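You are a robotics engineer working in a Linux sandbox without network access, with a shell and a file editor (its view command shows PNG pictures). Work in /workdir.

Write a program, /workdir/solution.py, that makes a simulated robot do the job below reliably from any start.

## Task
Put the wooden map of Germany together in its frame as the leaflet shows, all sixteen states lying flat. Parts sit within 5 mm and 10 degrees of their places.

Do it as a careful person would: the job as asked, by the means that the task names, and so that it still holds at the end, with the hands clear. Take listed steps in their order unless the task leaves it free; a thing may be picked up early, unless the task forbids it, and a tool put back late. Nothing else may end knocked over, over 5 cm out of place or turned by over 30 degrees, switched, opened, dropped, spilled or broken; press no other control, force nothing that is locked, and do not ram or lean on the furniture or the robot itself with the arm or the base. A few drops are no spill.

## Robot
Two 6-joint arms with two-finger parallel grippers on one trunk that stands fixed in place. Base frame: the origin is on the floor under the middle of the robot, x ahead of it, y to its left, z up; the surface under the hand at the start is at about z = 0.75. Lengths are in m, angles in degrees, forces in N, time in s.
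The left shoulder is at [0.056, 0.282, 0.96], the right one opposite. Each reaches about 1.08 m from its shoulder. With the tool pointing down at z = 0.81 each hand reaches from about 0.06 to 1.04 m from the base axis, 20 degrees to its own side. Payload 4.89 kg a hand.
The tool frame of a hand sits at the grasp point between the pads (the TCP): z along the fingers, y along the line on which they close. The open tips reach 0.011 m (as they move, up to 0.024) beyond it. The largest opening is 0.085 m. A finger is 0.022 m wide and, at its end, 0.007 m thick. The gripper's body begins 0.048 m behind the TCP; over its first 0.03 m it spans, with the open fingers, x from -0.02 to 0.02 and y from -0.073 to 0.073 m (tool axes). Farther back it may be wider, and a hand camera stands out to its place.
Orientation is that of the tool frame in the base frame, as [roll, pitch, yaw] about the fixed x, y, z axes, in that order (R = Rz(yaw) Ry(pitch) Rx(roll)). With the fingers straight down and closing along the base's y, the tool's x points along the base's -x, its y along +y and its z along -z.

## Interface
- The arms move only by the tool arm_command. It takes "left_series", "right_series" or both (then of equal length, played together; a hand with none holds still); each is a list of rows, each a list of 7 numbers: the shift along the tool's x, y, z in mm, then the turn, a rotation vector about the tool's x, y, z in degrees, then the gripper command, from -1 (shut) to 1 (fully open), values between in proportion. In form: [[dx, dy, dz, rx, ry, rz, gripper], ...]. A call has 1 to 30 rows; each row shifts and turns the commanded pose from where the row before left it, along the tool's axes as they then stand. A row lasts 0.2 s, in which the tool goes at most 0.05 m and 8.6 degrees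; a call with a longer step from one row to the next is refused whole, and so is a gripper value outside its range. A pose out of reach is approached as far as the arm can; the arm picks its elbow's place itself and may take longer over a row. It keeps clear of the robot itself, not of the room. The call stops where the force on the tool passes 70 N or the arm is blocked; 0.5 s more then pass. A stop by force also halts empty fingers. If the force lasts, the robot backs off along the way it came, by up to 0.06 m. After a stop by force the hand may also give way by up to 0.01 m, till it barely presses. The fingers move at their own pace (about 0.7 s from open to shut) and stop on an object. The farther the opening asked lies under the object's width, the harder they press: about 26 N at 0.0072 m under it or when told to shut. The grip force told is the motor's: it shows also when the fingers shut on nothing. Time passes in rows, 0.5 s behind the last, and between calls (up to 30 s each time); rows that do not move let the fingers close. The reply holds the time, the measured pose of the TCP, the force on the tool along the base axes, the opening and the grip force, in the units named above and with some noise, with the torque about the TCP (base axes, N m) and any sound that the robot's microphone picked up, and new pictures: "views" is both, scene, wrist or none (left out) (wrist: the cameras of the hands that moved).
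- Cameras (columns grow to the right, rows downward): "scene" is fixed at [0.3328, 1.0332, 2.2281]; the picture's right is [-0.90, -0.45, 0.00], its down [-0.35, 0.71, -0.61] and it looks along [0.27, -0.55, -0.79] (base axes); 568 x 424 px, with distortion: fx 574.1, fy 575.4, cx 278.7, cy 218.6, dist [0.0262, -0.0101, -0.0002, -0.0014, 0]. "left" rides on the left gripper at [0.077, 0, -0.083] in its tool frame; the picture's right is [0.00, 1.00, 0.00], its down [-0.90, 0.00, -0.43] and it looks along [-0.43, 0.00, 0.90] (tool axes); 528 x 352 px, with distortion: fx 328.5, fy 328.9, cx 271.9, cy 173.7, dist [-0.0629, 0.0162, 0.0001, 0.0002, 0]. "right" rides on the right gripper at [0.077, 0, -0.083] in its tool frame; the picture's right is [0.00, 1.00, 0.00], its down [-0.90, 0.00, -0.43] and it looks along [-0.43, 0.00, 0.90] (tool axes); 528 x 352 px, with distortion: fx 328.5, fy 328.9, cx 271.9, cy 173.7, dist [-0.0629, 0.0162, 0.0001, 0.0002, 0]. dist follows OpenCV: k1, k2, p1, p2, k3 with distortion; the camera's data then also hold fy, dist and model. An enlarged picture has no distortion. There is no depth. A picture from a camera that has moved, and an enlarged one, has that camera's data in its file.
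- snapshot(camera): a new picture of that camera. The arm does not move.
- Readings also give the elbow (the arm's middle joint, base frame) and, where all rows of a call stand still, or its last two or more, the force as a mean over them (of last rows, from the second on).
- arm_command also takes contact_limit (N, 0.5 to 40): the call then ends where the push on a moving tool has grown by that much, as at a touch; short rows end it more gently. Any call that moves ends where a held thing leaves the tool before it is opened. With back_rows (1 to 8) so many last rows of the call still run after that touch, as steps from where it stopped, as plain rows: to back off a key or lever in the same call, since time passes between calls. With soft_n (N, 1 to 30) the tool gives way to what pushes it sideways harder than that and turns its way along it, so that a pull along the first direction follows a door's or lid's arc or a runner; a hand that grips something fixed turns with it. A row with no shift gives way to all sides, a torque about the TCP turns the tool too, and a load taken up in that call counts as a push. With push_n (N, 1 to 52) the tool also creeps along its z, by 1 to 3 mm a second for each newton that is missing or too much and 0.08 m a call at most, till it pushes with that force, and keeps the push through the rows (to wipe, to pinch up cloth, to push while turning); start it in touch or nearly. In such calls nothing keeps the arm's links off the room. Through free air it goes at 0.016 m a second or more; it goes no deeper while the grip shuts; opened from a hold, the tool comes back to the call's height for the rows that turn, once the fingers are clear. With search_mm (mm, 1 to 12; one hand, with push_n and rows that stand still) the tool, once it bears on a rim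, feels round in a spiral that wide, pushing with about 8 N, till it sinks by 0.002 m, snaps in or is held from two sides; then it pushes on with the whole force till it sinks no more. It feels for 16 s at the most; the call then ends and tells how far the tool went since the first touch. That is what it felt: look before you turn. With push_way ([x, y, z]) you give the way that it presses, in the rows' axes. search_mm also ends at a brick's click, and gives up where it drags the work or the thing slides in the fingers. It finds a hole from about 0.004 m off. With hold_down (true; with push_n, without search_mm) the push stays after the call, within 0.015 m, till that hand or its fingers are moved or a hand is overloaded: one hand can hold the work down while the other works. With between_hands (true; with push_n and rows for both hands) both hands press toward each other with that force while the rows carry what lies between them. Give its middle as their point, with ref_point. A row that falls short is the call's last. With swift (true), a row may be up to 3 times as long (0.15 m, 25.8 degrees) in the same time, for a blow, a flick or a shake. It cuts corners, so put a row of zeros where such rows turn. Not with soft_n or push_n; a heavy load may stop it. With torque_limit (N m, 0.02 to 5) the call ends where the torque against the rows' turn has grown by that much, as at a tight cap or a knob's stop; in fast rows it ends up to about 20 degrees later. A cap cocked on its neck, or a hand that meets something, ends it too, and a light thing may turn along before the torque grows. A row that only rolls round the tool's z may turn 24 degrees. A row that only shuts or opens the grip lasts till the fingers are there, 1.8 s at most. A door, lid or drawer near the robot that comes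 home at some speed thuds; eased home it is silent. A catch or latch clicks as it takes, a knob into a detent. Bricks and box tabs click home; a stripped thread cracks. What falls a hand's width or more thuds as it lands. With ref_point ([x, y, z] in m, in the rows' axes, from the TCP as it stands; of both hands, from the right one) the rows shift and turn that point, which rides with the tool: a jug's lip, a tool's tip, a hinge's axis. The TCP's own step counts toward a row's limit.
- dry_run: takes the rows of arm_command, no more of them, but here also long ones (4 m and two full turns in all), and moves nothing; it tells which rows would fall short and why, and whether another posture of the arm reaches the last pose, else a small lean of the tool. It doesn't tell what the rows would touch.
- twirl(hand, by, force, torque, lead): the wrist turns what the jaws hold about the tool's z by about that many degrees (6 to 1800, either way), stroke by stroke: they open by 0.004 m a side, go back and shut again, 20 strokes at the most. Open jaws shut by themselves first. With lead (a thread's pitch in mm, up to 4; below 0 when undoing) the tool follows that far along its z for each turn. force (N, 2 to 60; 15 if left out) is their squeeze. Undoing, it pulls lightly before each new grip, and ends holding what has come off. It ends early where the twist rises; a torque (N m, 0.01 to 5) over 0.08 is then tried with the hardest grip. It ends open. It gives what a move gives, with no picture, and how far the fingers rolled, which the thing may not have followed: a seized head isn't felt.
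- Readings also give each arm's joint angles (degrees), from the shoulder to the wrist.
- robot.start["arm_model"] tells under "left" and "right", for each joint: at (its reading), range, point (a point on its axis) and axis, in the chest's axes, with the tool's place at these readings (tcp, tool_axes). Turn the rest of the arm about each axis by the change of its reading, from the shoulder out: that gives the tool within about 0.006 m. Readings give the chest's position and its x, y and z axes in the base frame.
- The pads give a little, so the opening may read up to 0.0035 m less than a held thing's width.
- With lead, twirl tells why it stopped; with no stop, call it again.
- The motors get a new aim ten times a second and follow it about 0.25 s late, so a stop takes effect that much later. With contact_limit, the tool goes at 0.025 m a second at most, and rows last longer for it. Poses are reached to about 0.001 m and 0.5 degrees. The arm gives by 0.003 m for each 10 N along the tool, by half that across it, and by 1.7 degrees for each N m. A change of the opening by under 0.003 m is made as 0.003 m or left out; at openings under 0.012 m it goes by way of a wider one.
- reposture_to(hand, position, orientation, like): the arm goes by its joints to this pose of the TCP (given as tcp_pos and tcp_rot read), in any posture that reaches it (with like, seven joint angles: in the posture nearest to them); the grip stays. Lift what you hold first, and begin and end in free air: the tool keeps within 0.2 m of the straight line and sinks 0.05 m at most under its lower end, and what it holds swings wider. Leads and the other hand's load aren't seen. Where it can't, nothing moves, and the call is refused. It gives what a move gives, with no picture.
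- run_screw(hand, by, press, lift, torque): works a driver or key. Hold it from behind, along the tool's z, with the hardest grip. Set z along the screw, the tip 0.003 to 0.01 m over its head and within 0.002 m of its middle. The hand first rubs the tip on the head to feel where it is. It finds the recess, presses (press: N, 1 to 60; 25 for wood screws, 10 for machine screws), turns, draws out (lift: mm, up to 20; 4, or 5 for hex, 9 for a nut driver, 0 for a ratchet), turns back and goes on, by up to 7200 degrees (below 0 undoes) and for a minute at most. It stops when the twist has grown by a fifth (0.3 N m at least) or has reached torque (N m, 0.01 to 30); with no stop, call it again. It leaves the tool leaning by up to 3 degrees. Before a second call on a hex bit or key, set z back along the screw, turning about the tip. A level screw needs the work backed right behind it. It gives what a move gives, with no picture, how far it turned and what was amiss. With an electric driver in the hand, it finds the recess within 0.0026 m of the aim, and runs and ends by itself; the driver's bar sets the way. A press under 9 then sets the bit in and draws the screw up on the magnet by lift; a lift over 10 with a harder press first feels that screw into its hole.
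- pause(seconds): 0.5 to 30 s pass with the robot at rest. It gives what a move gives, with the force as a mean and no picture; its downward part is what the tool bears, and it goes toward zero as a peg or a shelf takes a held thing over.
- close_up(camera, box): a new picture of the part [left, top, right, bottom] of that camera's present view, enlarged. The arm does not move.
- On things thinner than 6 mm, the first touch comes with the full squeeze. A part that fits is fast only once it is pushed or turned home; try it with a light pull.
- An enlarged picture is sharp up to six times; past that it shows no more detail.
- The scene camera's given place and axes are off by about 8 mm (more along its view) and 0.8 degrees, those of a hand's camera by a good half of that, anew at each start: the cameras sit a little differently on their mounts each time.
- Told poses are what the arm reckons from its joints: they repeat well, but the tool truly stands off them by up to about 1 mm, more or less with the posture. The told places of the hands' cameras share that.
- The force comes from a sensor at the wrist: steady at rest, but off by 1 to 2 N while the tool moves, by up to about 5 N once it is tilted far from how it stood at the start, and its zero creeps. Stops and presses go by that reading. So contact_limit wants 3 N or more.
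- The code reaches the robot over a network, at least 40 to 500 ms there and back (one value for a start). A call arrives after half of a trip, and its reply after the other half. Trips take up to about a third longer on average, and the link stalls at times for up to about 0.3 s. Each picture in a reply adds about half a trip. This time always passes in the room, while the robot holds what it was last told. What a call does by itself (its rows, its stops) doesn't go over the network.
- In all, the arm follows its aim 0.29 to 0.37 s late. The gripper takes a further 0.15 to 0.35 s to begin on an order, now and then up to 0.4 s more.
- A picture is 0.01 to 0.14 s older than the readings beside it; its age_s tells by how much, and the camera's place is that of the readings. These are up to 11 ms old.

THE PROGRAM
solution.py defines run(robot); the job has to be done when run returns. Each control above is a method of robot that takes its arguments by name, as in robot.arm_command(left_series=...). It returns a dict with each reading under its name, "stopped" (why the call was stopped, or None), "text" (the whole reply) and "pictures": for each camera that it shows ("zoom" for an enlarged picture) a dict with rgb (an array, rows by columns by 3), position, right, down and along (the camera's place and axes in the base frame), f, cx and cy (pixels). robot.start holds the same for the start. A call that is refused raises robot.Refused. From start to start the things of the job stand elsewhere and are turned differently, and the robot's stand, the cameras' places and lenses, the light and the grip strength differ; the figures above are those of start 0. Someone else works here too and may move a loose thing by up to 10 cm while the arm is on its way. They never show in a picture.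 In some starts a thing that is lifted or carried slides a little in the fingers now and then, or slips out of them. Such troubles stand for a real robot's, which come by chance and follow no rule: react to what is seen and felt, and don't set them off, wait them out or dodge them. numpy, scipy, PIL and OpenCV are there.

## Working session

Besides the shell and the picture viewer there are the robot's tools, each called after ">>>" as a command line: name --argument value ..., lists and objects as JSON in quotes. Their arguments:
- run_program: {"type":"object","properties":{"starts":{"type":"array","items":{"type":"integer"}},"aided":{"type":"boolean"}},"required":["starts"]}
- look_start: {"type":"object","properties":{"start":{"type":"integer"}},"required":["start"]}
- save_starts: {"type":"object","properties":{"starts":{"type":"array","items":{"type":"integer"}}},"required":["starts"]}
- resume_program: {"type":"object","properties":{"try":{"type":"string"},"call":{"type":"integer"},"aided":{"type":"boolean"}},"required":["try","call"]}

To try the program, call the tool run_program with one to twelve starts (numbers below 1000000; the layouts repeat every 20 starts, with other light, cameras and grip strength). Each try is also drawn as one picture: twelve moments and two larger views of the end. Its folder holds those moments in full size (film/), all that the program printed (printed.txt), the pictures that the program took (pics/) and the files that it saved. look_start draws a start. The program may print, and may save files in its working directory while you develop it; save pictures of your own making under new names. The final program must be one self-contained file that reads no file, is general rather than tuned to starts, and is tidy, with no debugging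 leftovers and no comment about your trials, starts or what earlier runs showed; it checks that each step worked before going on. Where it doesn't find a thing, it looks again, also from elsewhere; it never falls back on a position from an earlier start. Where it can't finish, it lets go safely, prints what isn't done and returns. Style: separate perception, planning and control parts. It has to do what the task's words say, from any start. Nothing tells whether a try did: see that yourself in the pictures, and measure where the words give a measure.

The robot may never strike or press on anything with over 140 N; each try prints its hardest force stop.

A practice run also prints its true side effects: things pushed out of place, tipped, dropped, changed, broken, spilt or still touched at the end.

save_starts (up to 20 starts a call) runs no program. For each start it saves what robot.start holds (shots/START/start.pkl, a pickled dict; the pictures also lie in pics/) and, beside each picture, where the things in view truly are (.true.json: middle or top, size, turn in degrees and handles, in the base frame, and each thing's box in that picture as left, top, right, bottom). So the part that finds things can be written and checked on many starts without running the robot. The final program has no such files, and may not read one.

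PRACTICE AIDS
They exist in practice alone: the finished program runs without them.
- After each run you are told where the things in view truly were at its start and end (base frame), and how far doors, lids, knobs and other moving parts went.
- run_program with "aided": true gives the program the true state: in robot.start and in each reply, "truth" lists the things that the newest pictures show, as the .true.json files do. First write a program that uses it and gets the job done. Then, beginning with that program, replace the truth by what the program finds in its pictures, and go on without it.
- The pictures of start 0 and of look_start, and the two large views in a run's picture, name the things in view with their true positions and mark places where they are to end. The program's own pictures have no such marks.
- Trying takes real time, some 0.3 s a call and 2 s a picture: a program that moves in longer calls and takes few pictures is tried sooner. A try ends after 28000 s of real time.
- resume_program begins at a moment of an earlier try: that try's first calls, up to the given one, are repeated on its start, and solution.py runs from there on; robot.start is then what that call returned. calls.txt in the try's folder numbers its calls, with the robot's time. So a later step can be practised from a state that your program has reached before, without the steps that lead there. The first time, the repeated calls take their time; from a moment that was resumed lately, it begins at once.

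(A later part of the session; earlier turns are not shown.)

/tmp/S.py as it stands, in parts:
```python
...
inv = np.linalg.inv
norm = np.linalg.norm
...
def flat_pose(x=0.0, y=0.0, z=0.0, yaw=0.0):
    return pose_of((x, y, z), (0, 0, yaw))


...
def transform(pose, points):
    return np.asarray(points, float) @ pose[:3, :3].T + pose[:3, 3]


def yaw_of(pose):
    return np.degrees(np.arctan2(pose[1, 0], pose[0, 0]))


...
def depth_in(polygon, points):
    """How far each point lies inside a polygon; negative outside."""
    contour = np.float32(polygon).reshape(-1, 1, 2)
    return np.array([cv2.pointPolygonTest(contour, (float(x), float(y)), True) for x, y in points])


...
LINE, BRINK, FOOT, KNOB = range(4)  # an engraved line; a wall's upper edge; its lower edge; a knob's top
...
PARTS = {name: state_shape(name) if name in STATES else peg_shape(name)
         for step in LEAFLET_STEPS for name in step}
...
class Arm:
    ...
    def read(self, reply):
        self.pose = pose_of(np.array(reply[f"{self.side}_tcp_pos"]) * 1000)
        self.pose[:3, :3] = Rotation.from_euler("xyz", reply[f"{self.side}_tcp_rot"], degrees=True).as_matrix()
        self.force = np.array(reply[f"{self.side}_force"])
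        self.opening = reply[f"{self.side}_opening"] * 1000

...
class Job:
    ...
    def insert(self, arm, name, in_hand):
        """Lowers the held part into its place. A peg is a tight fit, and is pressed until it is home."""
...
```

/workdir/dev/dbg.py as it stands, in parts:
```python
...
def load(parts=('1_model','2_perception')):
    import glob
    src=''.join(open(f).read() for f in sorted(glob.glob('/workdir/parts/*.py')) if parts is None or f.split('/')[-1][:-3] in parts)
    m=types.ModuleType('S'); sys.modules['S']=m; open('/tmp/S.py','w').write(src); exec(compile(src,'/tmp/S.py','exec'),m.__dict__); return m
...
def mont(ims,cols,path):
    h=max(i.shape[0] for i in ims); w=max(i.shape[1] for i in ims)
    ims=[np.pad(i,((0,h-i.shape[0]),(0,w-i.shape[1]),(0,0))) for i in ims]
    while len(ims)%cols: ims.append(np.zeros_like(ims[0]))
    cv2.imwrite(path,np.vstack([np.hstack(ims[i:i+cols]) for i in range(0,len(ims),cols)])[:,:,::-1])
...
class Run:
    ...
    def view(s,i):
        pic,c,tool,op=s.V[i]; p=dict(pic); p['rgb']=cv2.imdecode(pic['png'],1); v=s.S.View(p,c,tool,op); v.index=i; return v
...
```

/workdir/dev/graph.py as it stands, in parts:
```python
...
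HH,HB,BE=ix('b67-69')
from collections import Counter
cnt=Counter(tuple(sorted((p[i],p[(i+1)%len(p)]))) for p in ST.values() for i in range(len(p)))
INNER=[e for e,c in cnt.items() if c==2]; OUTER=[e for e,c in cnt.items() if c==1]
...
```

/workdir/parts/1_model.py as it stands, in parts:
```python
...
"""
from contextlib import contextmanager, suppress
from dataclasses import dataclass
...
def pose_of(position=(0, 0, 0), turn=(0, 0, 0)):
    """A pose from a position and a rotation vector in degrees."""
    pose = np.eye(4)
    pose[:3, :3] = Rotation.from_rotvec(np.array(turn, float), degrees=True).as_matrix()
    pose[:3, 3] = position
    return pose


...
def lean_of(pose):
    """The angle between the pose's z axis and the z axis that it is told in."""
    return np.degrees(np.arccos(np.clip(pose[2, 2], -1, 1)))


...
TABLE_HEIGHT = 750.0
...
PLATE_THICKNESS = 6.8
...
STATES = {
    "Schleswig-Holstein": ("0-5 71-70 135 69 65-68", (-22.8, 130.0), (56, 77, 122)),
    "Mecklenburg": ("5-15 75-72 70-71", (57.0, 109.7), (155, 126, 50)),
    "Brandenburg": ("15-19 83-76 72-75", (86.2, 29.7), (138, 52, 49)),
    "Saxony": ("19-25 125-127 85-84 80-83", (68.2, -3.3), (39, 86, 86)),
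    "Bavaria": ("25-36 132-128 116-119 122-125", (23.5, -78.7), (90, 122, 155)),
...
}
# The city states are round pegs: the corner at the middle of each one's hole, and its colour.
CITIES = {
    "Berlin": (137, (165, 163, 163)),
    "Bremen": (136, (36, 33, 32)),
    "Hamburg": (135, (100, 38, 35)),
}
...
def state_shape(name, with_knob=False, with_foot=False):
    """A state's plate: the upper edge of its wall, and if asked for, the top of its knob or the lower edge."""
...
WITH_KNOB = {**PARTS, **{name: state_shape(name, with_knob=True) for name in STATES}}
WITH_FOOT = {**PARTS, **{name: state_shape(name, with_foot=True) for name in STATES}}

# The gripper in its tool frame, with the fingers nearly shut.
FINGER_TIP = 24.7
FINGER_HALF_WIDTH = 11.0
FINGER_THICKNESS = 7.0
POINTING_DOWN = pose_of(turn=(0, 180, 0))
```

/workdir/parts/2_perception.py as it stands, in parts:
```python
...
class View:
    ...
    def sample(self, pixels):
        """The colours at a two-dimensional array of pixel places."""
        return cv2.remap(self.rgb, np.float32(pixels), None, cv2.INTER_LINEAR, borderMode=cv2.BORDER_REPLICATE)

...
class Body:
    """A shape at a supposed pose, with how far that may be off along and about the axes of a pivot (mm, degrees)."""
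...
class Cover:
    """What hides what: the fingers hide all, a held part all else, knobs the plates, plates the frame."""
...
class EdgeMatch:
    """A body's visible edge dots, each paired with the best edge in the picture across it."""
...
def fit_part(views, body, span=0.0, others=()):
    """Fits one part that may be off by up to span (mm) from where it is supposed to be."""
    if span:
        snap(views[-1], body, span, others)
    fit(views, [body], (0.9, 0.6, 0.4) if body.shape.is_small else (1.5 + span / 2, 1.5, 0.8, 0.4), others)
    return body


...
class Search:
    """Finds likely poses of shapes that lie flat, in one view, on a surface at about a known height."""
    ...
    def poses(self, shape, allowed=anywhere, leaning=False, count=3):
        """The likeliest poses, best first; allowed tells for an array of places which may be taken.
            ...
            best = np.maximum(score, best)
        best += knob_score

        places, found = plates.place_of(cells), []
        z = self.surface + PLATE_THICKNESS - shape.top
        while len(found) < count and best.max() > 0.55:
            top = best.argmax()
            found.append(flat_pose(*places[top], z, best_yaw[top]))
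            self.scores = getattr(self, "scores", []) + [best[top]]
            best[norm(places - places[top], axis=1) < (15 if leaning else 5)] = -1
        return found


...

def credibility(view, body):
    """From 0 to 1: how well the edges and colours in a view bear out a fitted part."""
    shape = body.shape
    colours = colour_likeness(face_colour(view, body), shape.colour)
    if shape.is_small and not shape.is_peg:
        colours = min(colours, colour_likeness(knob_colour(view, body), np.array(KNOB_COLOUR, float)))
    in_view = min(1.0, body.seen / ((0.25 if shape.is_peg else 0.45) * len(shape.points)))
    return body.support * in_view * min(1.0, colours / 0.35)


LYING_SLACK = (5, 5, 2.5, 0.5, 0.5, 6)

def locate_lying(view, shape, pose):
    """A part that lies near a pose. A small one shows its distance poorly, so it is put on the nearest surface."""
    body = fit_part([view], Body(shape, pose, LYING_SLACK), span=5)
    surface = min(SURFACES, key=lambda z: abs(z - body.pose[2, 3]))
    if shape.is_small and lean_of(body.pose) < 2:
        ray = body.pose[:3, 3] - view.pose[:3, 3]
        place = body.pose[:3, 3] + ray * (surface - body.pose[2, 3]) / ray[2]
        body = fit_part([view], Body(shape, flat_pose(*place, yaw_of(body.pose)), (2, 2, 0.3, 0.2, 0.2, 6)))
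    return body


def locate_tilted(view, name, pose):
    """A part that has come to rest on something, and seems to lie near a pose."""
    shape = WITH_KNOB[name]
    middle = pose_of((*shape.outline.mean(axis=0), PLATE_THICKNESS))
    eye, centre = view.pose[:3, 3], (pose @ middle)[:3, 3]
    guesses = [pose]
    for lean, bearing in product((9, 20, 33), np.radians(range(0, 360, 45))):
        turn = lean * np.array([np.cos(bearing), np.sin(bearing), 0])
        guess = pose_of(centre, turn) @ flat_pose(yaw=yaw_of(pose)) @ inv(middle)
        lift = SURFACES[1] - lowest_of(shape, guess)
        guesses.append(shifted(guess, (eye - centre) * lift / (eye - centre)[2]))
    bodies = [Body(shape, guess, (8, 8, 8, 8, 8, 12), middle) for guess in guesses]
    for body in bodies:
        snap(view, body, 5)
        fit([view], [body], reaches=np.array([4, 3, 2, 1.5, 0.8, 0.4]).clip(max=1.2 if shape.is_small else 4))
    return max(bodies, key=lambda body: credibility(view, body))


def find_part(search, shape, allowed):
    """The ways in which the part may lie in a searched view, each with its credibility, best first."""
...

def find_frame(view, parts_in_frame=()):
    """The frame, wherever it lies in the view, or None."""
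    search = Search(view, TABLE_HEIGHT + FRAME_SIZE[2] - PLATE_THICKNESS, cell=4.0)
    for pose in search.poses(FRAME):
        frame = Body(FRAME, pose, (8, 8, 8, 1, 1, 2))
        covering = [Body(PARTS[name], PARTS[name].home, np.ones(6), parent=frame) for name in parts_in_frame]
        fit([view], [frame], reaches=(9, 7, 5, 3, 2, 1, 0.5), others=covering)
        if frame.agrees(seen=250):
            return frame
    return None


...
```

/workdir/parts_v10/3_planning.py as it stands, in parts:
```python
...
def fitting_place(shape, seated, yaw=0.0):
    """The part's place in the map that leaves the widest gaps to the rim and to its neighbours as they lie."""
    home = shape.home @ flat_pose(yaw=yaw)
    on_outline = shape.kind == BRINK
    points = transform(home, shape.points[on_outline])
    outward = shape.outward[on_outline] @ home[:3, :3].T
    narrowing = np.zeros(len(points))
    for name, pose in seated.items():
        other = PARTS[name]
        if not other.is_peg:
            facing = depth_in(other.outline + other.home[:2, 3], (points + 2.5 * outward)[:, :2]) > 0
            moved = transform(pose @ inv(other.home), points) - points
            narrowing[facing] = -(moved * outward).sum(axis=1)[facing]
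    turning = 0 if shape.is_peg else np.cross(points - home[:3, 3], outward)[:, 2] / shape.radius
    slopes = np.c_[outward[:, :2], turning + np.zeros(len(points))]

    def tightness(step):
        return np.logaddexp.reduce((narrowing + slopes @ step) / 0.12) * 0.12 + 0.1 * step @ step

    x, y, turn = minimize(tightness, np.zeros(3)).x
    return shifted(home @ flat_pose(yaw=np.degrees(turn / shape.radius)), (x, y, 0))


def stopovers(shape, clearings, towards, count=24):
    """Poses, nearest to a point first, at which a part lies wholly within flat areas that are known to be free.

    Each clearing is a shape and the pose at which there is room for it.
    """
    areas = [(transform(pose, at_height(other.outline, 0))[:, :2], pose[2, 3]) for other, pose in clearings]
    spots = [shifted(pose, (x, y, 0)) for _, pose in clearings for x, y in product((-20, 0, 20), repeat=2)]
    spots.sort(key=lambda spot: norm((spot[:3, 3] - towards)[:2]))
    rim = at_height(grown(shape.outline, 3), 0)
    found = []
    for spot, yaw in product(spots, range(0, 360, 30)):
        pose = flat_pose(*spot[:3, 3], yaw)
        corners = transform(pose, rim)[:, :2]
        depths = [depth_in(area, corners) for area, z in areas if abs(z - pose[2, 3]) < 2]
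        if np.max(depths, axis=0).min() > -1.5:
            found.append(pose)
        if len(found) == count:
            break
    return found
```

```bash
cd /workdir && cat t24.py; cat dev/dbg.py; ls; ls tries 2>/dev/null | tail -20; sed -n 150,175p parts/1_model.py | cut -c1-130
```

```text
import sys,time,glob,re; sys.path.insert(0,'dev')
from dbg import *
S=load(None); r=lambda x,n=2: np.round(x,n).tolist()
def contrast(view,body):
    m=S.EdgeMatch(view,body,S.Cover(view,[body]),0)
    if len(m.points)<5: return np.zeros(5)
    sm=cv2.GaussianBlur(view.rgb,(0,0),max(0.6,0.25*m.scale)); keep=view.rgb; view.rgb=sm
    h=max(1.5,0.7*m.scale)*m.across
    a,b=(np.log(view.sample((m.pixels+s*h)[None])[0]+20) for s in(-1,1)); view.rgb=keep
    c=S.norm(a-b,axis=1); return np.percentile(c,[25,40,50,60,75])
rows=[]
for f in sorted(glob.glob('runs/01[23]_*/log.pkl')):
    run=f.split('/')[1]; R=Run(S,run)
    for k,e in enumerate(R.L):
        if e['ctx'] not in('lying','tilted'): continue
        b=e['bodies'][0]; n=b['name']
        if b['support']<0.62: continue
        v=R.view(e['views'][0]); body=S.Body(S.WITH_KNOB[n] if e['ctx']=='tilted' else S.PARTS[n],b['pose'],np.ones(6)); body.support=b['support']; body.seen=b['seen']
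        cr=S.credibility(v,body)
        if cr<0.6: continue
        rows.append((run,k,e['views'][0],n,e['ctx'],cr,contrast(v,body),b['pose'][:3,3]))
pickle.dump(rows,open('/tmp/rows.pkl','wb'))
for n in S.PARTS:
    for name,sel in (('hi',lambda c:c>=0.9),('lo',lambda c:c<0.9)):
        a=np.array([x[6] for x in rows if x[3]==n and sel(x[5])])
        if len(a) and (S.PARTS[n].is_small or name=='hi'): print(n[:10],name,len(a),'median contrast pct',r(np.percentile(a[:,2],[0,10,50,90,100])),'p75',r(np.percentile(a[:,4],[0,10,50,90,100])))
import numpy as np,cv2,pickle,json,types,sys
def load(parts=('1_model','2_perception')):
    import glob
    src=''.join(open(f).read() for f in sorted(glob.glob('/workdir/parts/*.py')) if parts is None or f.split('/')[-1][:-3] in parts)
    m=types.ModuleType('S'); sys.modules['S']=m; open('/tmp/S.py','w').write(src); exec(compile(src,'/tmp/S.py','exec'),m.__dict__); return m
def overlay(S,view,bodies,up=2,others=()):
    o=cv2.resize(view.rgb.clip(0,255).astype('u1'),None,fx=up,fy=up,interpolation=cv2.INTER_CUBIC)
    cs,_=cv2.findContours(view.fingers,cv2.RETR_LIST,cv2.CHAIN_APPROX_SIMPLE); cv2.drawContours(o,[c*up for c in cs],-1,(255,0,255),1)
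    cover=S.Cover(view,[*bodies,*others])
    for b in bodies:
        m=S.EdgeMatch(view,b,cover,0.4); px=view.project(S.transform(b.pose,m.points)); ok=m.on_edge()
        for p,k in zip(px,ok):
            x,y=np.round((p+0.5)*up-0.5).astype(int); o[y:y+1+(not k),x:x+1+(not k)]=(0,255,0) if k else (255,0,0)
    return o
def mont(ims,cols,path):
    h=max(i.shape[0] for i in ims); w=max(i.shape[1] for i in ims)
    ims=[np.pad(i,((0,h-i.shape[0]),(0,w-i.shape[1]),(0,0))) for i in ims]
    while len(ims)%cols: ims.append(np.zeros_like(ims[0]))
    cv2.imwrite(path,np.vstack([np.hstack(ims[i:i+cols]) for i in range(0,len(ims),cols)])[:,:,::-1])
TN={'Bavaria':'bavaria piece','Lower Saxony':'lower saxony piece','North Rhine-Westphalia':'north rhine-westphalia piece','Baden-Wuerttemberg':'baden-wuerttemberg piece','Brandenburg':'brandenburg piece','Mecklenburg':'mecklenburg piece','Saxony-Anhalt':'saxony-anhalt piece','Hesse':'hesse piece','Rhineland-Palatinate':'rhineland-palatinate piece','Saxony':'saxony piece','Thuringia':'thuringia piece','Schleswig-Holstein':'schleswig-holstein piece','Saarland':'saarland piece','Hamburg':'hamburg peg','Bremen':'bremen peg'}
def true_pose(S,name,t):
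    sh=S.PARTS[name]; c=(sh.outline.max(0)+sh.outline.min(0))/2
    return S.flat_pose(t['centre'][0]*1000,t['centre'][1]*1000,t['foot_top_z'][0]*1000,t['yaw'])@S.flat_pose(-c[0],-c[1])
def start_view(S,s,side):
    d=pickle.load(open(f'/workdir/shots/{s}/start.pkl','rb')); p=dict(d['pictures'][side])
    K=np.array([[p['f'],0,p['cx']],[0,p['fy'],p['cy']],[0,0,1]]); K2=K.copy(); K2[1,1]=p['f']
    p['rgb']=cv2.undistort(p['rgb'],K,np.array(p['dist']),None,K2)
    tool=S.pose_of(np.array(d[side+'_tcp_pos'])*1000); tool[:3,:3]=S.Rotation.from_euler('xyz',d[side+'_tcp_rot'],degrees=True).as_matrix()
    v=S.View(p,np.eye(4),tool,85); v.fingers|=S.widened((p['rgb'].max(2)<30).astype('u1')*(np.arange(352)[:,None]>215).astype('u1'),1)*0
    T={}
    for c in('scene','left','right'):
        for t in json.load(open(f'/workdir/shots/{s}/pics/000_{c}.true.json'))['things']: T[t['name']]=t
    return v,T
class Run:
    def __init__(s,S,path):
        import glob
        path=sorted(glob.glob(f'/workdir/runs/{path}*'))[0]
        s.S=S; s.V,s.L=pickle.load(open(path+'/log.pkl','rb'))
    def view(s,i):
        pic,c,tool,op=s.V[i]; p=dict(pic); p['rgb']=cv2.imdecode(pic['png'],1); v=s.S.View(p,c,tool,op); v.index=i; return v
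    def entry(s,k,key='before'):
        S=s.S; e=s.L[k]; bodies=[]
        for b in e['bodies']:
            x=S.Body(S.FRAME if b['name']=='frame' else S.PARTS[b['name']],b['supposed'],b['slack'],parent=bodies[0] if b['child'] else None,held=b['held'],sunk=b['sunk'])
            x.local=b[key]
            if key=='local': x.swell=b['swell']
            bodies.append(x)
        return [s.view(i) for i in e['views']],bodies,e
def label(im,t):
    cv2.putText(im,t,(4,18),0,0.6,(255,255,0),1,cv2.LINE_AA); return im
ba.py
build.sh
dev
e1.py
gen_model.py
ins.py
mkdrop.sh
mkexp.py
mm.py
mont.py
mv.py
orth.py
parts
parts_v10
parts_v9
pc.py
pics
reach.py
rect.py
runs
sh.py
shots
solution.py
st.py
st2.py
start0
sv.py
t1.py
t10.py
t11.py
t12.py
t13.py
t14.py
t15.py
t16.py
t17.py
t18.py
t19.py
t2.py
t20.py
t21.py
t22.py
t23.py
t24.py
t25.py
t3.py
t4.py
t5.py
t6.py
t7.py
t8.py
t9.py
tr.py
v
    (57.80, -117.49), (64.46, -141.32), (43.40, -135.08), (15.97, -146.10), (1.01, -140.97),
    (-6.37, -149.99), (-20.08, -140.19), (-41.32, -133.46), (-51.23, -138.98), (-71.59, -139.40),
    (-71.13, -118.53), (-64.87, -97.85), (-55.48, -84.09), (-76.15, -78.94), (-84.93, -81.30),
    (-94.81, -77.75), (-101.78, -60.85), (-98.54, -50.48), (-107.97, -40.23), (-101.52, -30.40),
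    (-110.54, -13.71), (-113.50, -2.78), (-106.02, 12.71), (-111.67, 27.63), (-92.37, 31.58),
    (-85.39, 45.01), (-93.03, 57.23), (-84.85, 61.23), (-81.12, 85.01), (-85.62, 90.07), (-79.89, 101.87),
    (-61.25, 102.66), (-55.03, 94.78), (-48.27, 98.70), (-46.25, 109.33), (-38.77, 110.58),
    (-40.03, 122.30), (-45.65, 127.53), (-38.29, 134.99), (-26.90, 106.68), (3.48, 89.44), (12.17, 100.80),
    (20.83, 78.78), (45.78, 89.13), (68.13, 83.81), (83.18, 94.81), (28.45, 76.15), (43.18, 69.14),
    (45.80, 39.54), (65.86, 31.49), (65.83, 22.15), (68.17, 12.50), (84.61, 10.44), (90.28, 16.82),
    (43.20, 17.88), (44.47, -0.83), (40.86, -5.16), (24.56, 0.78), (23.50, 11.13), (12.19, 12.52),
    (5.51, 20.88), (2.84, 35.51), (13.84, 41.48), (8.53, 69.11), (-13.11, 11.17), (-21.47, 11.17),
    (-25.79, 21.21), (-25.78, 29.48), (-33.77, 39.48), (-35.16, 54.53), (-50.00, 53.13), (-50.94, 42.07),
    (-61.86, 39.54), (-69.81, 53.21), (-43.80, 10.49), (-48.82, -1.84), (-58.12, -15.80), (-66.15, -7.18),
    (-78.30, -16.09), (-91.33, -28.57), (-58.84, -31.58), (-65.83, -40.12), (-53.80, -43.44),
    (-50.80, -60.15), (-49.14, -71.35), (-40.14, -66.46), (-33.82, -60.18), (-36.46, -39.43),
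    (-23.91, -35.55), (-10.16, -22.82), (-13.80, -15.81), (-6.50, 0.81), (5.86, -33.47), (18.53, -32.42),
    (22.22, -25.82), (36.50, -26.81), (44.33, -18.99), (53.24, -7.15), (-20.25, -52.16), (-8.87, -62.95),
    (-0.16, -94.09), (-11.44, -106.46), (-8.48, -132.18), (-84.84, -55.11), (-76.87, -61.08),
    (-11.48, 95.47), (-40.14, 78.14), (73.15, 55.16),
])

# The border of each state as runs of corners, the place of its knob, and the colour of its paint.
STATES = {
    "Schleswig-Holstein": ("0-5 71-70 135 69 65-68", (-22.8, 130.0), (56, 77, 122)),
    "Mecklenburg": ("5-15 75-72 70-71", (57.0, 109.7), (155, 126, 50)),
```

```bash
cd /workdir && cat t23.py; cat ins.py; cat sh.py; cat mv.py
```

```text
import sys,time,glob,re; sys.path.insert(0,'dev')
from dbg import *
S=load(None); r=lambda x,n=1: np.round(x,n).tolist()
def cases(prefix='013'):
    for f in sorted(glob.glob(f'runs/{prefix}_*/dev.txt')):
        L=open(f).read().split('\n')
        for i,l in enumerate(L):
            m=re.match(r'  DROP (.*) row .* view (\d+)',l)
            if not m: continue
            t=[x for x in L[i+1:i+3] if 'TRUTH' in x and TN.get(m[1],'?') in x]
            if not t: continue
            c=np.array(eval(re.search(r'\[.*?\]',t[0])[0]))*1000; yaw,tilt=map(float,re.search(r'yaw (\S+) tilt (\S+)',t[0]).groups())
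            vs=[]
            for x in L[i+1:]:
                if x.startswith('=='): break
                if x.startswith('recognise'): vs.append(int(re.search(r' v(\d+)',x)[1]))
            yield f.split('/')[1],m[1],c,yaw,tilt,vs[:7]
if __name__=='__main__':
  Rs={}; ims=[]
  for run,n,c,yaw,tilt,vs in cases():
    if tilt<int(sys.argv[1]): continue
    if run not in Rs: Rs={run:Run(S,run)}
    sh=S.PARTS[n]; mid=np.r_[(sh.outline.max(0)+sh.outline.min(0))/2,12]; out=[]
    for vi in vs:
        v=Rs[run].view(vi); px=v.project(c[None])
        if not v.shows(px,v.fingers,20)[0]: out.append('--'); continue
        t=time.time(); se=S.Search(v,768,cell=2.5); ps=se.poses(sh,leaning=True); t1=time.time()-t; o=''
        for p,sc in zip(ps,getattr(se,'scores',[])):
            b=S.locate_tilted(v,n,p); cr=S.credibility(v,b); ok=S.norm(S.transform(b.pose,mid)-c)<7 and abs(S.wrap(S.yaw_of(b.pose)-yaw))<12
            near=S.norm((S.transform(p,mid)-c)[:2])<20 and abs(S.wrap(S.yaw_of(p)-yaw))<25
            o+=f"{'N' if near else ''}{'Y' if ok else '-'}{sc:.2f}/{cr:.2f} "
            if p is ps[0]: ims.append(label(overlay(S,v,[b],1),f'{run[-3:]} v{vi} {cr:.2f}'))
            if ok and cr>0.8: break
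        out.append(o+f'({t1:.0f}s)')
    print(run[-3:],n[:10],tilt,' | '.join(out),flush=True)
  pickle.dump(ims,open('/tmp/ims.pkl','wb'))
import sys,re,glob
for f in sorted(glob.glob(f'runs/{sys.argv[1]}*/dev.txt')):
    print(f); name=''; al=None
    L=open(f).read().split('\n'); out=[]
    for l in L:
        if l.startswith('=='): name=l[3:11]; tilt=re.search(r'tilt (-?\d+)',l).group(1); out.append(f"\n {name:8} t{tilt:>2}"); al=None; ck=0
        if 'align miss' in l:
            al=1; rot=eval(re.search(r'rot (\[.*?\])',l).group(1)); m=eval(re.search(r'miss (\[.*?\])',l).group(1)); out.append(f" | m{(m[0]**2+m[1]**2)**.5:.1f} r{(rot[0]**2+rot[1]**2)**.5:.1f}")
        elif 'sink' in l and al==1:
            al=2; left=float(re.search(r'left (-?[\d.]+)',l).group(1))-3; out.append(f" LEFT {left:.1f}")
        elif 'sink' in l and al==2:
            left+=eval(re.search(r'went (\[.*?\])',l).group(1))[2]; out.append(f" > {left:.1f}")
        elif '] check' in l:
            ck+=1; out.append((' => ' if ck==1 else '\n   recheck '+l.split()[3])+l.split('sup')[1].replace(', ',','))
        elif '!!' in l: out.append(' !!'+l.strip()[2:50])
    t=''.join(out)
    if len(sys.argv)>2: t='\n'.join(x for x in t.split('\n') if re.search(sys.argv[2],x))
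    print(t)
import sys; sys.path.insert(0,'dev')
from dbg import *
# sh.py run cols up entries...   (vN = raw view)
S=load(None); R=Run(S,sys.argv[1]); ims=[]; up=int(sys.argv[3])
for a in sys.argv[4:]:
    if a[0]=='v': ims.append(label(cv2.resize(R.view(int(a[1:])).rgb.astype('u1'),None,fx=up,fy=up,interpolation=cv2.INTER_CUBIC),a)); continue
    vs,bs,e=R.entry(int(a),'local')
    for v in vs: ims.append(label(overlay(S,v,bs,up),f"[{a}] {e['ctx']} v{v.index} {bs[-1].shape.name}"))
mont(ims,int(sys.argv[2]),'v/a.png')
import sys; sys.path.insert(0,'dev')
from dbg import *
# mv.py cols run:view ...
S=load(None); Rs={}; ims=[]
for a in sys.argv[2:]:
    run,v=a.split(':')
    if run not in Rs: Rs[run]=Run(S,run)
    ims.append(label(Rs[run].view(int(v)).rgb.astype('u1').copy(),a))
mont(ims,int(sys.argv[1]),'v/a.png')
```

```bash
cd /workdir && ls runs | tail -30 | tr '\n' ' '; cat > t26.py <<'E'
import sys,time,glob,re; sys.path.insert(0,'dev')
from dbg import *
S=load(None); r=lambda x,n=2: np.round(x,n).tolist()
def intrusion(name,pose,empty):
    sh=S.PARTS[name]; pts=S.transform(pose,sh.points[sh.kind==S.BRINK])[:,:2]
    return max([S.depth_in(S.PARTS[o].outline+S.PARTS[o].home[:2,3],pts).max() for o in empty]+[-9])
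for f in sorted(glob.glob('runs/01[23]_*/log.pkl')):
    run=f.split('/')[1]; R=Run(S,run); I=[]; low=[]; n=0
    for k,e in enumerate(R.L):
        if e['ctx']=='register':
            for b in e['bodies'][1:]:
                if b['seen']>=40:
                    n+=1
                    if b['support']<0.5: low.append((k,b['name'][:5],r(b['support']),b['seen']))
        if e['ctx']=='check':
            b=e['bodies'][-1]; name=b['name']
            if name in S.CITIES or b['support']<0.6: continue
            off=S.inv(e['frame']@S.PARTS[name].home)@b['pose']
            if S.norm(off[:2,3])>3.5 or abs(off[2,3])>3: continue
            pose=S.PARTS[name].home@S.flat_pose(*off[:2,3],0,S.yaw_of(off))
            I.append((r(intrusion(name,pose,[s for s in S.STATES if s not in e['seated'] and s!=name]),1),name[:5],k))
    print(run,'intr',sorted(I)[::-1][:5]); print('   low',len(low),'of',n,low[:6])
E
python3 t26.py
```

```text
003_start3 004_start3 005_start13 006_start3 007_start3 007_start4 007_start5 008_start5 009_start101 009_start102 009_start109 009_start110 009_start112 009_start116 010_start110 011_start110 012_start201 012_start204 012_start205 012_start207 012_start208 012_start209 012_start211 012_start212 013_start201 013_start204 013_start207 013_start208 013_start209 013_start212 012_start201 intr [(-0.1, 'Lower', 35), (-0.2, 'North', 14), (-0.2, 'Baden', 63), (-0.3, 'Saarl', 70), (-0.3, 'Brand', 28)]
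   low 2 of 280 [(73, 'Saarl', 0.49, 101), (122, 'Breme', 0.45, 86)]
012_start204 intr [(0.1, 'Rhine', 77), (-0.2, 'Saarl', 70), (-0.2, 'Lower', 35), (-0.3, 'Bavar', 56), (-0.4, 'Baden', 63)]
   low 0 of 298 []
012_start205 intr [(0.9, 'Rhine', 100), (-0.2, 'North', 13), (-0.3, 'Lower', 34), (-0.3, 'Brand', 27), (-0.4, 'Saxon', 20)]
   low 68 of 776 [(88, 'Bavar', 0.29, 117), (88, 'Baden', 0.35, 116), (90, 'Bavar', 0.34, 114), (90, 'Baden', 0.25, 114), (96, 'Baden', 0.4, 164), (98, 'Baden', 0.43, 167)]
012_start207 intr [(0.3, 'Hesse', 83), (-0.0, 'Brand', 27), (-0.1, 'Lower', 34), (-0.2, 'Meckl', 41), (-0.4, 'Saxon', 20)]
   low 2 of 309 [(123, 'Breme', 0.44, 85), (125, 'Saxon', 0.39, 57)]
012_start208 intr [(0.1, 'Hesse', 85), (-0.2, 'Lower', 34), (-0.3, 'Rhine', 78), (-0.4, 'Saarl', 69), (-0.4, 'North', 13)]
   low 1 of 315 [(122, 'Breme', 0.32, 60)]
012_start209 intr [(0.3, 'Saarl', 69), (-0.1, 'Saxon', 20), (-0.2, 'Hesse', 83), (-0.2, 'Baden', 62), (-0.3, 'Lower', 34)]
   low 0 of 272 []
012_start211 intr [(-0.2, 'North', 10), (-0.4, 'Bavar', 52), (-0.5, 'Rhine', 73), (-0.6, 'Thuri', 105), (-0.6, 'Meckl', 38)]
   low 1 of 343 [(69, 'Saarl', 0.39, 102)]
012_start212 intr [(0.1, 'Saxon', 22), (0.0, 'North', 15), (-0.1, 'Brand', 29), (-0.3, 'Thuri', 92), (-0.3, 'Lower', 36)]
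   low 0 of 288 []
013_start201 intr [(2.2, 'Rhine', 200), (2.1, 'Rhine', 202), (1.1, 'Rhine', 211), (0.7, 'Saxon', 1087), (0.7, 'Brand', 742)]
   low 254 of 2050 [(39, 'Saxon', 0.11, 166), (44, 'Saxon', 0.36, 157), (46, 'Saxon', 0.31, 155), (48, 'Saxon', 0.34, 141), (50, 'Saxon', 0.34, 133), (52, 'Saxon', 0.27, 115)]
013_start204 intr [(0.6, 'Hesse', 152), (0.4, 'Rhine', 142), (0.3, 'Thuri', 175), (0.3, 'Lower', 73), (0.0, 'North', 16)]
   low 7 of 384 [(41, 'North', 0.19, 125), (43, 'North', 0.15, 124), (45, 'North', 0.18, 121), (47, 'North', 0.13, 119), (49, 'North', 0.07, 116), (51, 'North', 0.14, 111)]
013_start207 intr [(1.5, 'Saxon', 18), (0.9, 'Thuri', 100), (0.6, 'Rhine', 76), (0.5, 'Saarl', 67), (-0.0, 'North', 14)]
   low 3 of 397 [(135, 'Breme', 0.34, 86), (149, 'Breme', 0.36, 87), (163, 'Breme', 0.2, 86)]
013_start208 intr [(1.2, 'Bavar', 56), (0.1, 'Baden', 66), (-0.2, 'Saarl', 73), (-0.5, 'Saxon', 15), (-0.5, 'Hesse', 91)]
   low 8 of 383 [(150, 'Brand', 0.39, 155), (152, 'Brand', 0.42, 157), (195, 'Brand', 0.45, 183), (197, 'Brand', 0.37, 131), (223, 'Breme', 0.45, 58), (224, 'Berli', 0.47, 68)]
013_start209 intr [(0.1, 'Meckl', 45), (0.0, 'Saarl', 85), (0.0, 'Brand', 27), (-0.2, 'Thuri', 119), (-0.3, 'Lower', 36)]
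   low 33 of 816 [(115, 'Brand', 0.48, 208), (117, 'Brand', 0.48, 161), (118, 'Brand', 0.46, 199), (126, 'Brand', 0.45, 76), (132, 'Brand', 0.48, 293), (148, 'Brand', 0.49, 150)]
013_start212 intr [(-0.2, 'Saxon', 29), (-0.2, 'North', 20), (-0.4, 'Saarl', 99), (-0.4, 'Brand', 40), (-0.5, 'Meckl', 60)]
   low 1 of 375 [(261, 'Breme', 0.48, 84)]
```

```bash
cd /workdir && cp -r parts parts_v11 && python3 - <<'E'
import re
p='parts/2_perception.py'; s=open(p).read()
def rep(a,b):
    global s
    assert s.count(a)==1,(s.count(a),a); s=s.replace(a,b)
rep('''            self.scores = getattr(self, "scores", []) + [best[top]]
''','')
rep('''def credibility(view, body):''','''def outline_contrast(view, body):
    """How much the colour typically changes across a part's outline. The grain of a dark picture has little."""
    match = EdgeMatch(view, body, Cover(view, [body]), 0)
    pixels, across = match.pixels[match.kind == BRINK], match.across[match.kind == BRINK]
    if len(pixels) == 0:
        return 0.0
    offsets = max(1.5, 0.7 * match.scale) * np.linspace(0.6, 1.4, 5)[:, None, None] * across
    inner, outer = (np.log(view.sample(pixels + side * offsets).mean(axis=0) + 20) for side in (-1, 1))
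    return np.median(norm(outer - inner, axis=1))


def credibility(view, body):''')
open(p,'w').write(s)
E
cat > t27.py <<'E'
import sys,time,glob,re; sys.path.insert(0,'dev')
from dbg import *
S=load(None); r=lambda x,n=2: np.round(x,n).tolist()
rows=pickle.load(open('/tmp/rows.pkl','rb')); Rs={}; out=[]
for run,k,vi,n,ctx,cr,c,p in rows:
    if run not in Rs: Rs={run:Run(S,run)}
    R=Rs[run]; b=R.L[k]['bodies'][0]
    out.append((n,cr,c[2],S.outline_contrast(R.view(vi),S.Body(S.PARTS[n],b['pose'],np.ones(6))),run,k))
for n in S.PARTS:
    for name,sel in (('hi',lambda c:c>=0.9),('lo',lambda c:c<0.9)):
        a=np.array([x[3] for x in out if x[0]==n and sel(x[1])])
        if len(a): print(n[:10],name,len(a),r(np.percentile(a,[0,10,50,90,100])))
print([(x[4][-3:],x[5],r(x[1]),r(x[2]),r(x[3])) for x in out if x[0]=='Bremen' and 0.1<x[3]<0.35])
E
ls -la /tmp/rows.pkl && python3 t27.py
```

```text
-rw-r--r-- 1 agent agent 146844 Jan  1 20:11 /tmp/rows.pkl
North Rhin hi 45 [0.37, 0.57, 0.76, 0.94, 1.0]
North Rhin lo 18 [0.6, 0.64, 0.81, 0.91, 0.94]
Saxony-Anh hi 27 [0.47, 0.53, 0.64, 0.79, 0.81]
Saxony-Anh lo 4 [0.45, 0.46, 0.55, 0.65, 0.65]
Brandenbur hi 60 [0.48, 0.56, 0.75, 0.96, 1.17]
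Brandenbur lo 8 [0.43, 0.47, 0.65, 0.82, 0.84]
Lower Saxo hi 27 [0.51, 0.56, 0.67, 1.09, 1.43]
Lower Saxo lo 8 [0.42, 0.42, 0.57, 0.66, 0.69]
Mecklenbur hi 26 [0.53, 0.58, 0.65, 0.69, 1.19]
Mecklenbur lo 3 [0.69, 0.71, 0.8, 0.84, 0.85]
Schleswig- hi 23 [0.58, 0.6, 0.77, 0.83, 1.01]
Schleswig- lo 12 [0.64, 0.64, 0.75, 0.87, 0.94]
Bavaria hi 22 [0.71, 0.78, 1.13, 1.41, 1.47]
Bavaria lo 3 [0.77, 0.8, 0.92, 1.08, 1.12]
Baden-Wuer hi 24 [1.11, 1.19, 1.32, 1.47, 1.5]
Baden-Wuer lo 5 [0.82, 0.85, 0.91, 1.32, 1.51]
Saarland hi 21 [0.54, 0.64, 0.71, 0.84, 1.02]
Saarland lo 10 [0.26, 0.32, 0.79, 0.89, 1.06]
Rhineland- hi 31 [0.38, 0.44, 0.56, 0.67, 1.14]
Rhineland- lo 6 [0.34, 0.35, 0.47, 0.73, 0.73]
Hesse hi 44 [0.37, 0.39, 0.79, 1.21, 1.53]
Hesse lo 88 [0.43, 0.81, 1.28, 1.36, 1.55]
Thuringia hi 31 [0.3, 0.36, 0.55, 1.29, 1.74]
Thuringia lo 15 [0.16, 0.22, 0.58, 0.76, 0.86]
Saxony hi 45 [0.46, 0.62, 0.68, 0.92, 0.97]
Saxony lo 2 [0.63, 0.67, 0.82, 0.97, 1.01]
Berlin hi 43 [0.78, 0.97, 1.14, 1.23, 1.26]
Berlin lo 54 [0.14, 0.2, 0.44, 1.02, 1.14]
Bremen hi 33 [0.55, 0.94, 1.42, 1.69, 1.81]
Bremen lo 82 [0.04, 0.05, 0.09, 0.8, 1.06]
Hamburg hi 31 [0.33, 0.55, 0.95, 1.19, 1.25]
Hamburg lo 4 [0.26, 0.26, 0.41, 0.56, 0.57]
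[('201', 603, 0.71, 0.08, 0.15000000596046448), ('201', 612, 0.7, 0.05, 0.10999999940395355), ('201', 613, 0.75, 0.1, 0.14000000059604645), ('201', 843, 0.64, 0.09, 0.10000000149011612), ('201', 1006, 0.64, 0.2, 0.27000001072883606), ('201', 1007, 0.65, 0.08, 0.10999999940395355), ('201', 1020, 0.78, 0.11, 0.14000000059604645), ('201', 1021, 0.84, 0.12, 0.10999999940395355), ('201', 1022, 0.81, 0.08, 0.11999999731779099), ('201', 1043, 0.75, 0.07, 0.25999999046325684), ('201', 1044, 0.86, 0.09, 0.10999999940395355), ('201', 1045, 0.83, 0.1, 0.17000000178813934), ('201', 1048, 0.8, 0.08, 0.14000000059604645), ('201', 1049, 0.82, 0.08, 0.10000000149011612), ('201', 1050, 0.76, 0.08, 0.10000000149011612), ('201', 1063, 0.79, 0.08, 0.10000000149011612), ('201', 1064, 0.83, 0.07, 0.10999999940395355)]
```

```bash
cd /workdir && python3 - <<'E'
import re
def edit(p,pairs):
    s=open(p).read()
    for a,b in pairs:
        assert s.count(a)==1,(s.count(a),a); s=s.replace(a,b)
    open(p,'w').write(s)
edit('parts/2_perception.py',[
('''    return body.support * in_view * min(1.0, colours / 0.35)
''','''    contrast = min(1.0, outline_contrast(view, body) / 0.3) if shape.is_small else 1.0
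    return body.support * in_view * contrast * min(1.0, colours / 0.35)
'''),
('''def locate_lying(view, shape, pose):
    """A part that lies near a pose. A small one shows its distance poorly, so it is put on the nearest surface."""
    body = fit_part([view], Body(shape, pose, LYING_SLACK), span=5)
''','''def middle_of(shape):
    return pose_of((*shape.outline.mean(axis=0), PLATE_THICKNESS))


def locate_lying(view, name, pose):
    """A part that lies near a pose. A small one shows its distance poorly, so it is put on the nearest surface."""
    shape = PARTS[name]
    if lean_of(pose) > 1.5:
        return fit_part([view], Body(WITH_KNOB[name], pose, (5, 5, 5, 5, 5, 6), middle_of(shape)), span=5)
    body = fit_part([view], Body(shape, pose, LYING_SLACK), span=5)
'''),
('''    middle = pose_of((*shape.outline.mean(axis=0), PLATE_THICKNESS))
''','''    middle = middle_of(shape)
'''),
('''def find_frame(view, parts_in_frame=()):''','''def find_stray(view, name, allowed):
    """Poses in which a fallen part may lie in a view: flat on the table or on the frame, or leaning on something."""
    for height in (3, 11):
        for body, _ in find_part(Search(view, TABLE_HEIGHT + height), PARTS[name], allowed):
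            yield body.pose
    for pose in Search(view, TABLE_HEIGHT + 18, cell=2.5).poses(PARTS[name], allowed, leaning=True, count=2):
        body = locate_tilted(view, name, pose)
        if credibility(view, body) > 0.55:
            yield body.pose


def find_frame(view, parts_in_frame=()):'''),
])
edit('parts/1_model.py',[
('''from contextlib import''','''from collections import Counter
from contextlib import'''),
('''# The city states are round pegs: the corner at the middle of each one's hole, and its colour.
''','''# The city states are round pegs: the corner at the middle of each one's hole, and its colour.
'''),
('''WITH_FOOT = {**PARTS, **{name: state_shape(name, with_foot=True) for name in STATES}}
''','''WITH_FOOT = {**PARTS, **{name: state_shape(name, with_foot=True) for name in STATES}}


def outline_in_map(name):
    return PARTS[name].outline + PARTS[name].home[:2, 3]


# The states that each city's hole is cut in.
HOSTS = {city: [state for state in STATES if depth_in(outline_in_map(state), outline_in_map(city)).max() > 0]
         for city in CITIES}
'''),
])
edit('parts/3_planning.py',[
('''depth_in(other.outline + other.home[:2, 3], (points''','''depth_in(outline_in_map(name), (points'''),
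('''def stopovers(shape''','''def intrusion(shape, pose, empty_places):
    """How far a part, at a pose in map coordinates, reaches into places that are still to be filled."""
    points = transform(pose, shape.points[shape.kind == BRINK])[:, :2]
    return max((depth_in(outline_in_map(name), points).max() for name in empty_places), default=0.0)


def stopovers(shape'''),
])
E
python3 -c "
import sys; sys.path.insert(0,'dev')
from dbg import *
S=load(None); print(S.HOSTS)"
```

```text
{'Berlin': ['Brandenburg'], 'Bremen': ['Lower Saxony'], 'Hamburg': ['Schleswig-Holstein', 'Lower Saxony']}
```

```bash
cd /workdir && ls runs/012_start201/ runs/012_start201/film | head -30
```

```text
runs/012_start201/:
calls.txt
dev.txt
film
film.png
log.pkl
pics
printed.txt
solution.py

runs/012_start201/film:
00_0s.png
01_29s.png
02_68s.png
03_92s.png
04_132s.png
05_168s.png
06_235s.png
07_292s.png
08_405s.png
09_500s.png
10_659s.png
11_705s.png
```

View /workdir/runs/012_start201/film/02_68s.png

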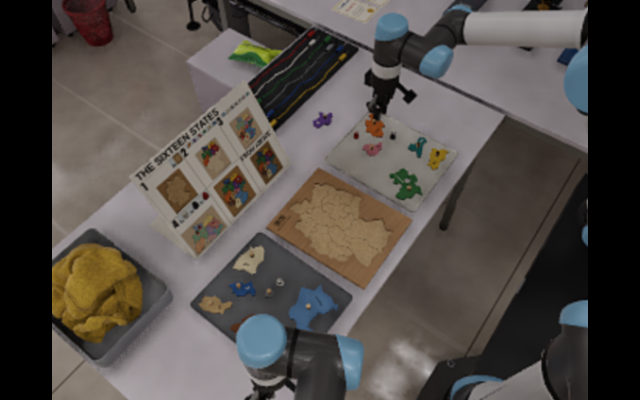

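```bash
cd /workdir && python3 - <<'E'
import sys; sys.path.insert(0,'dev')
from dbg import *
S=load(None)
ims=[]
for run in ['012_start201','012_start205','012_start209','012_start212']:
    R=Run(S,run); k=[e for e in R.L if e['ctx']=='recognise' or e['ctx']=='lying'][0]
    ims+= [R.view(i).rgb.astype('u1') for i in (0,5,6)]
mont(ims,3,'v/a.png')
E
```

```text
(no output)
```

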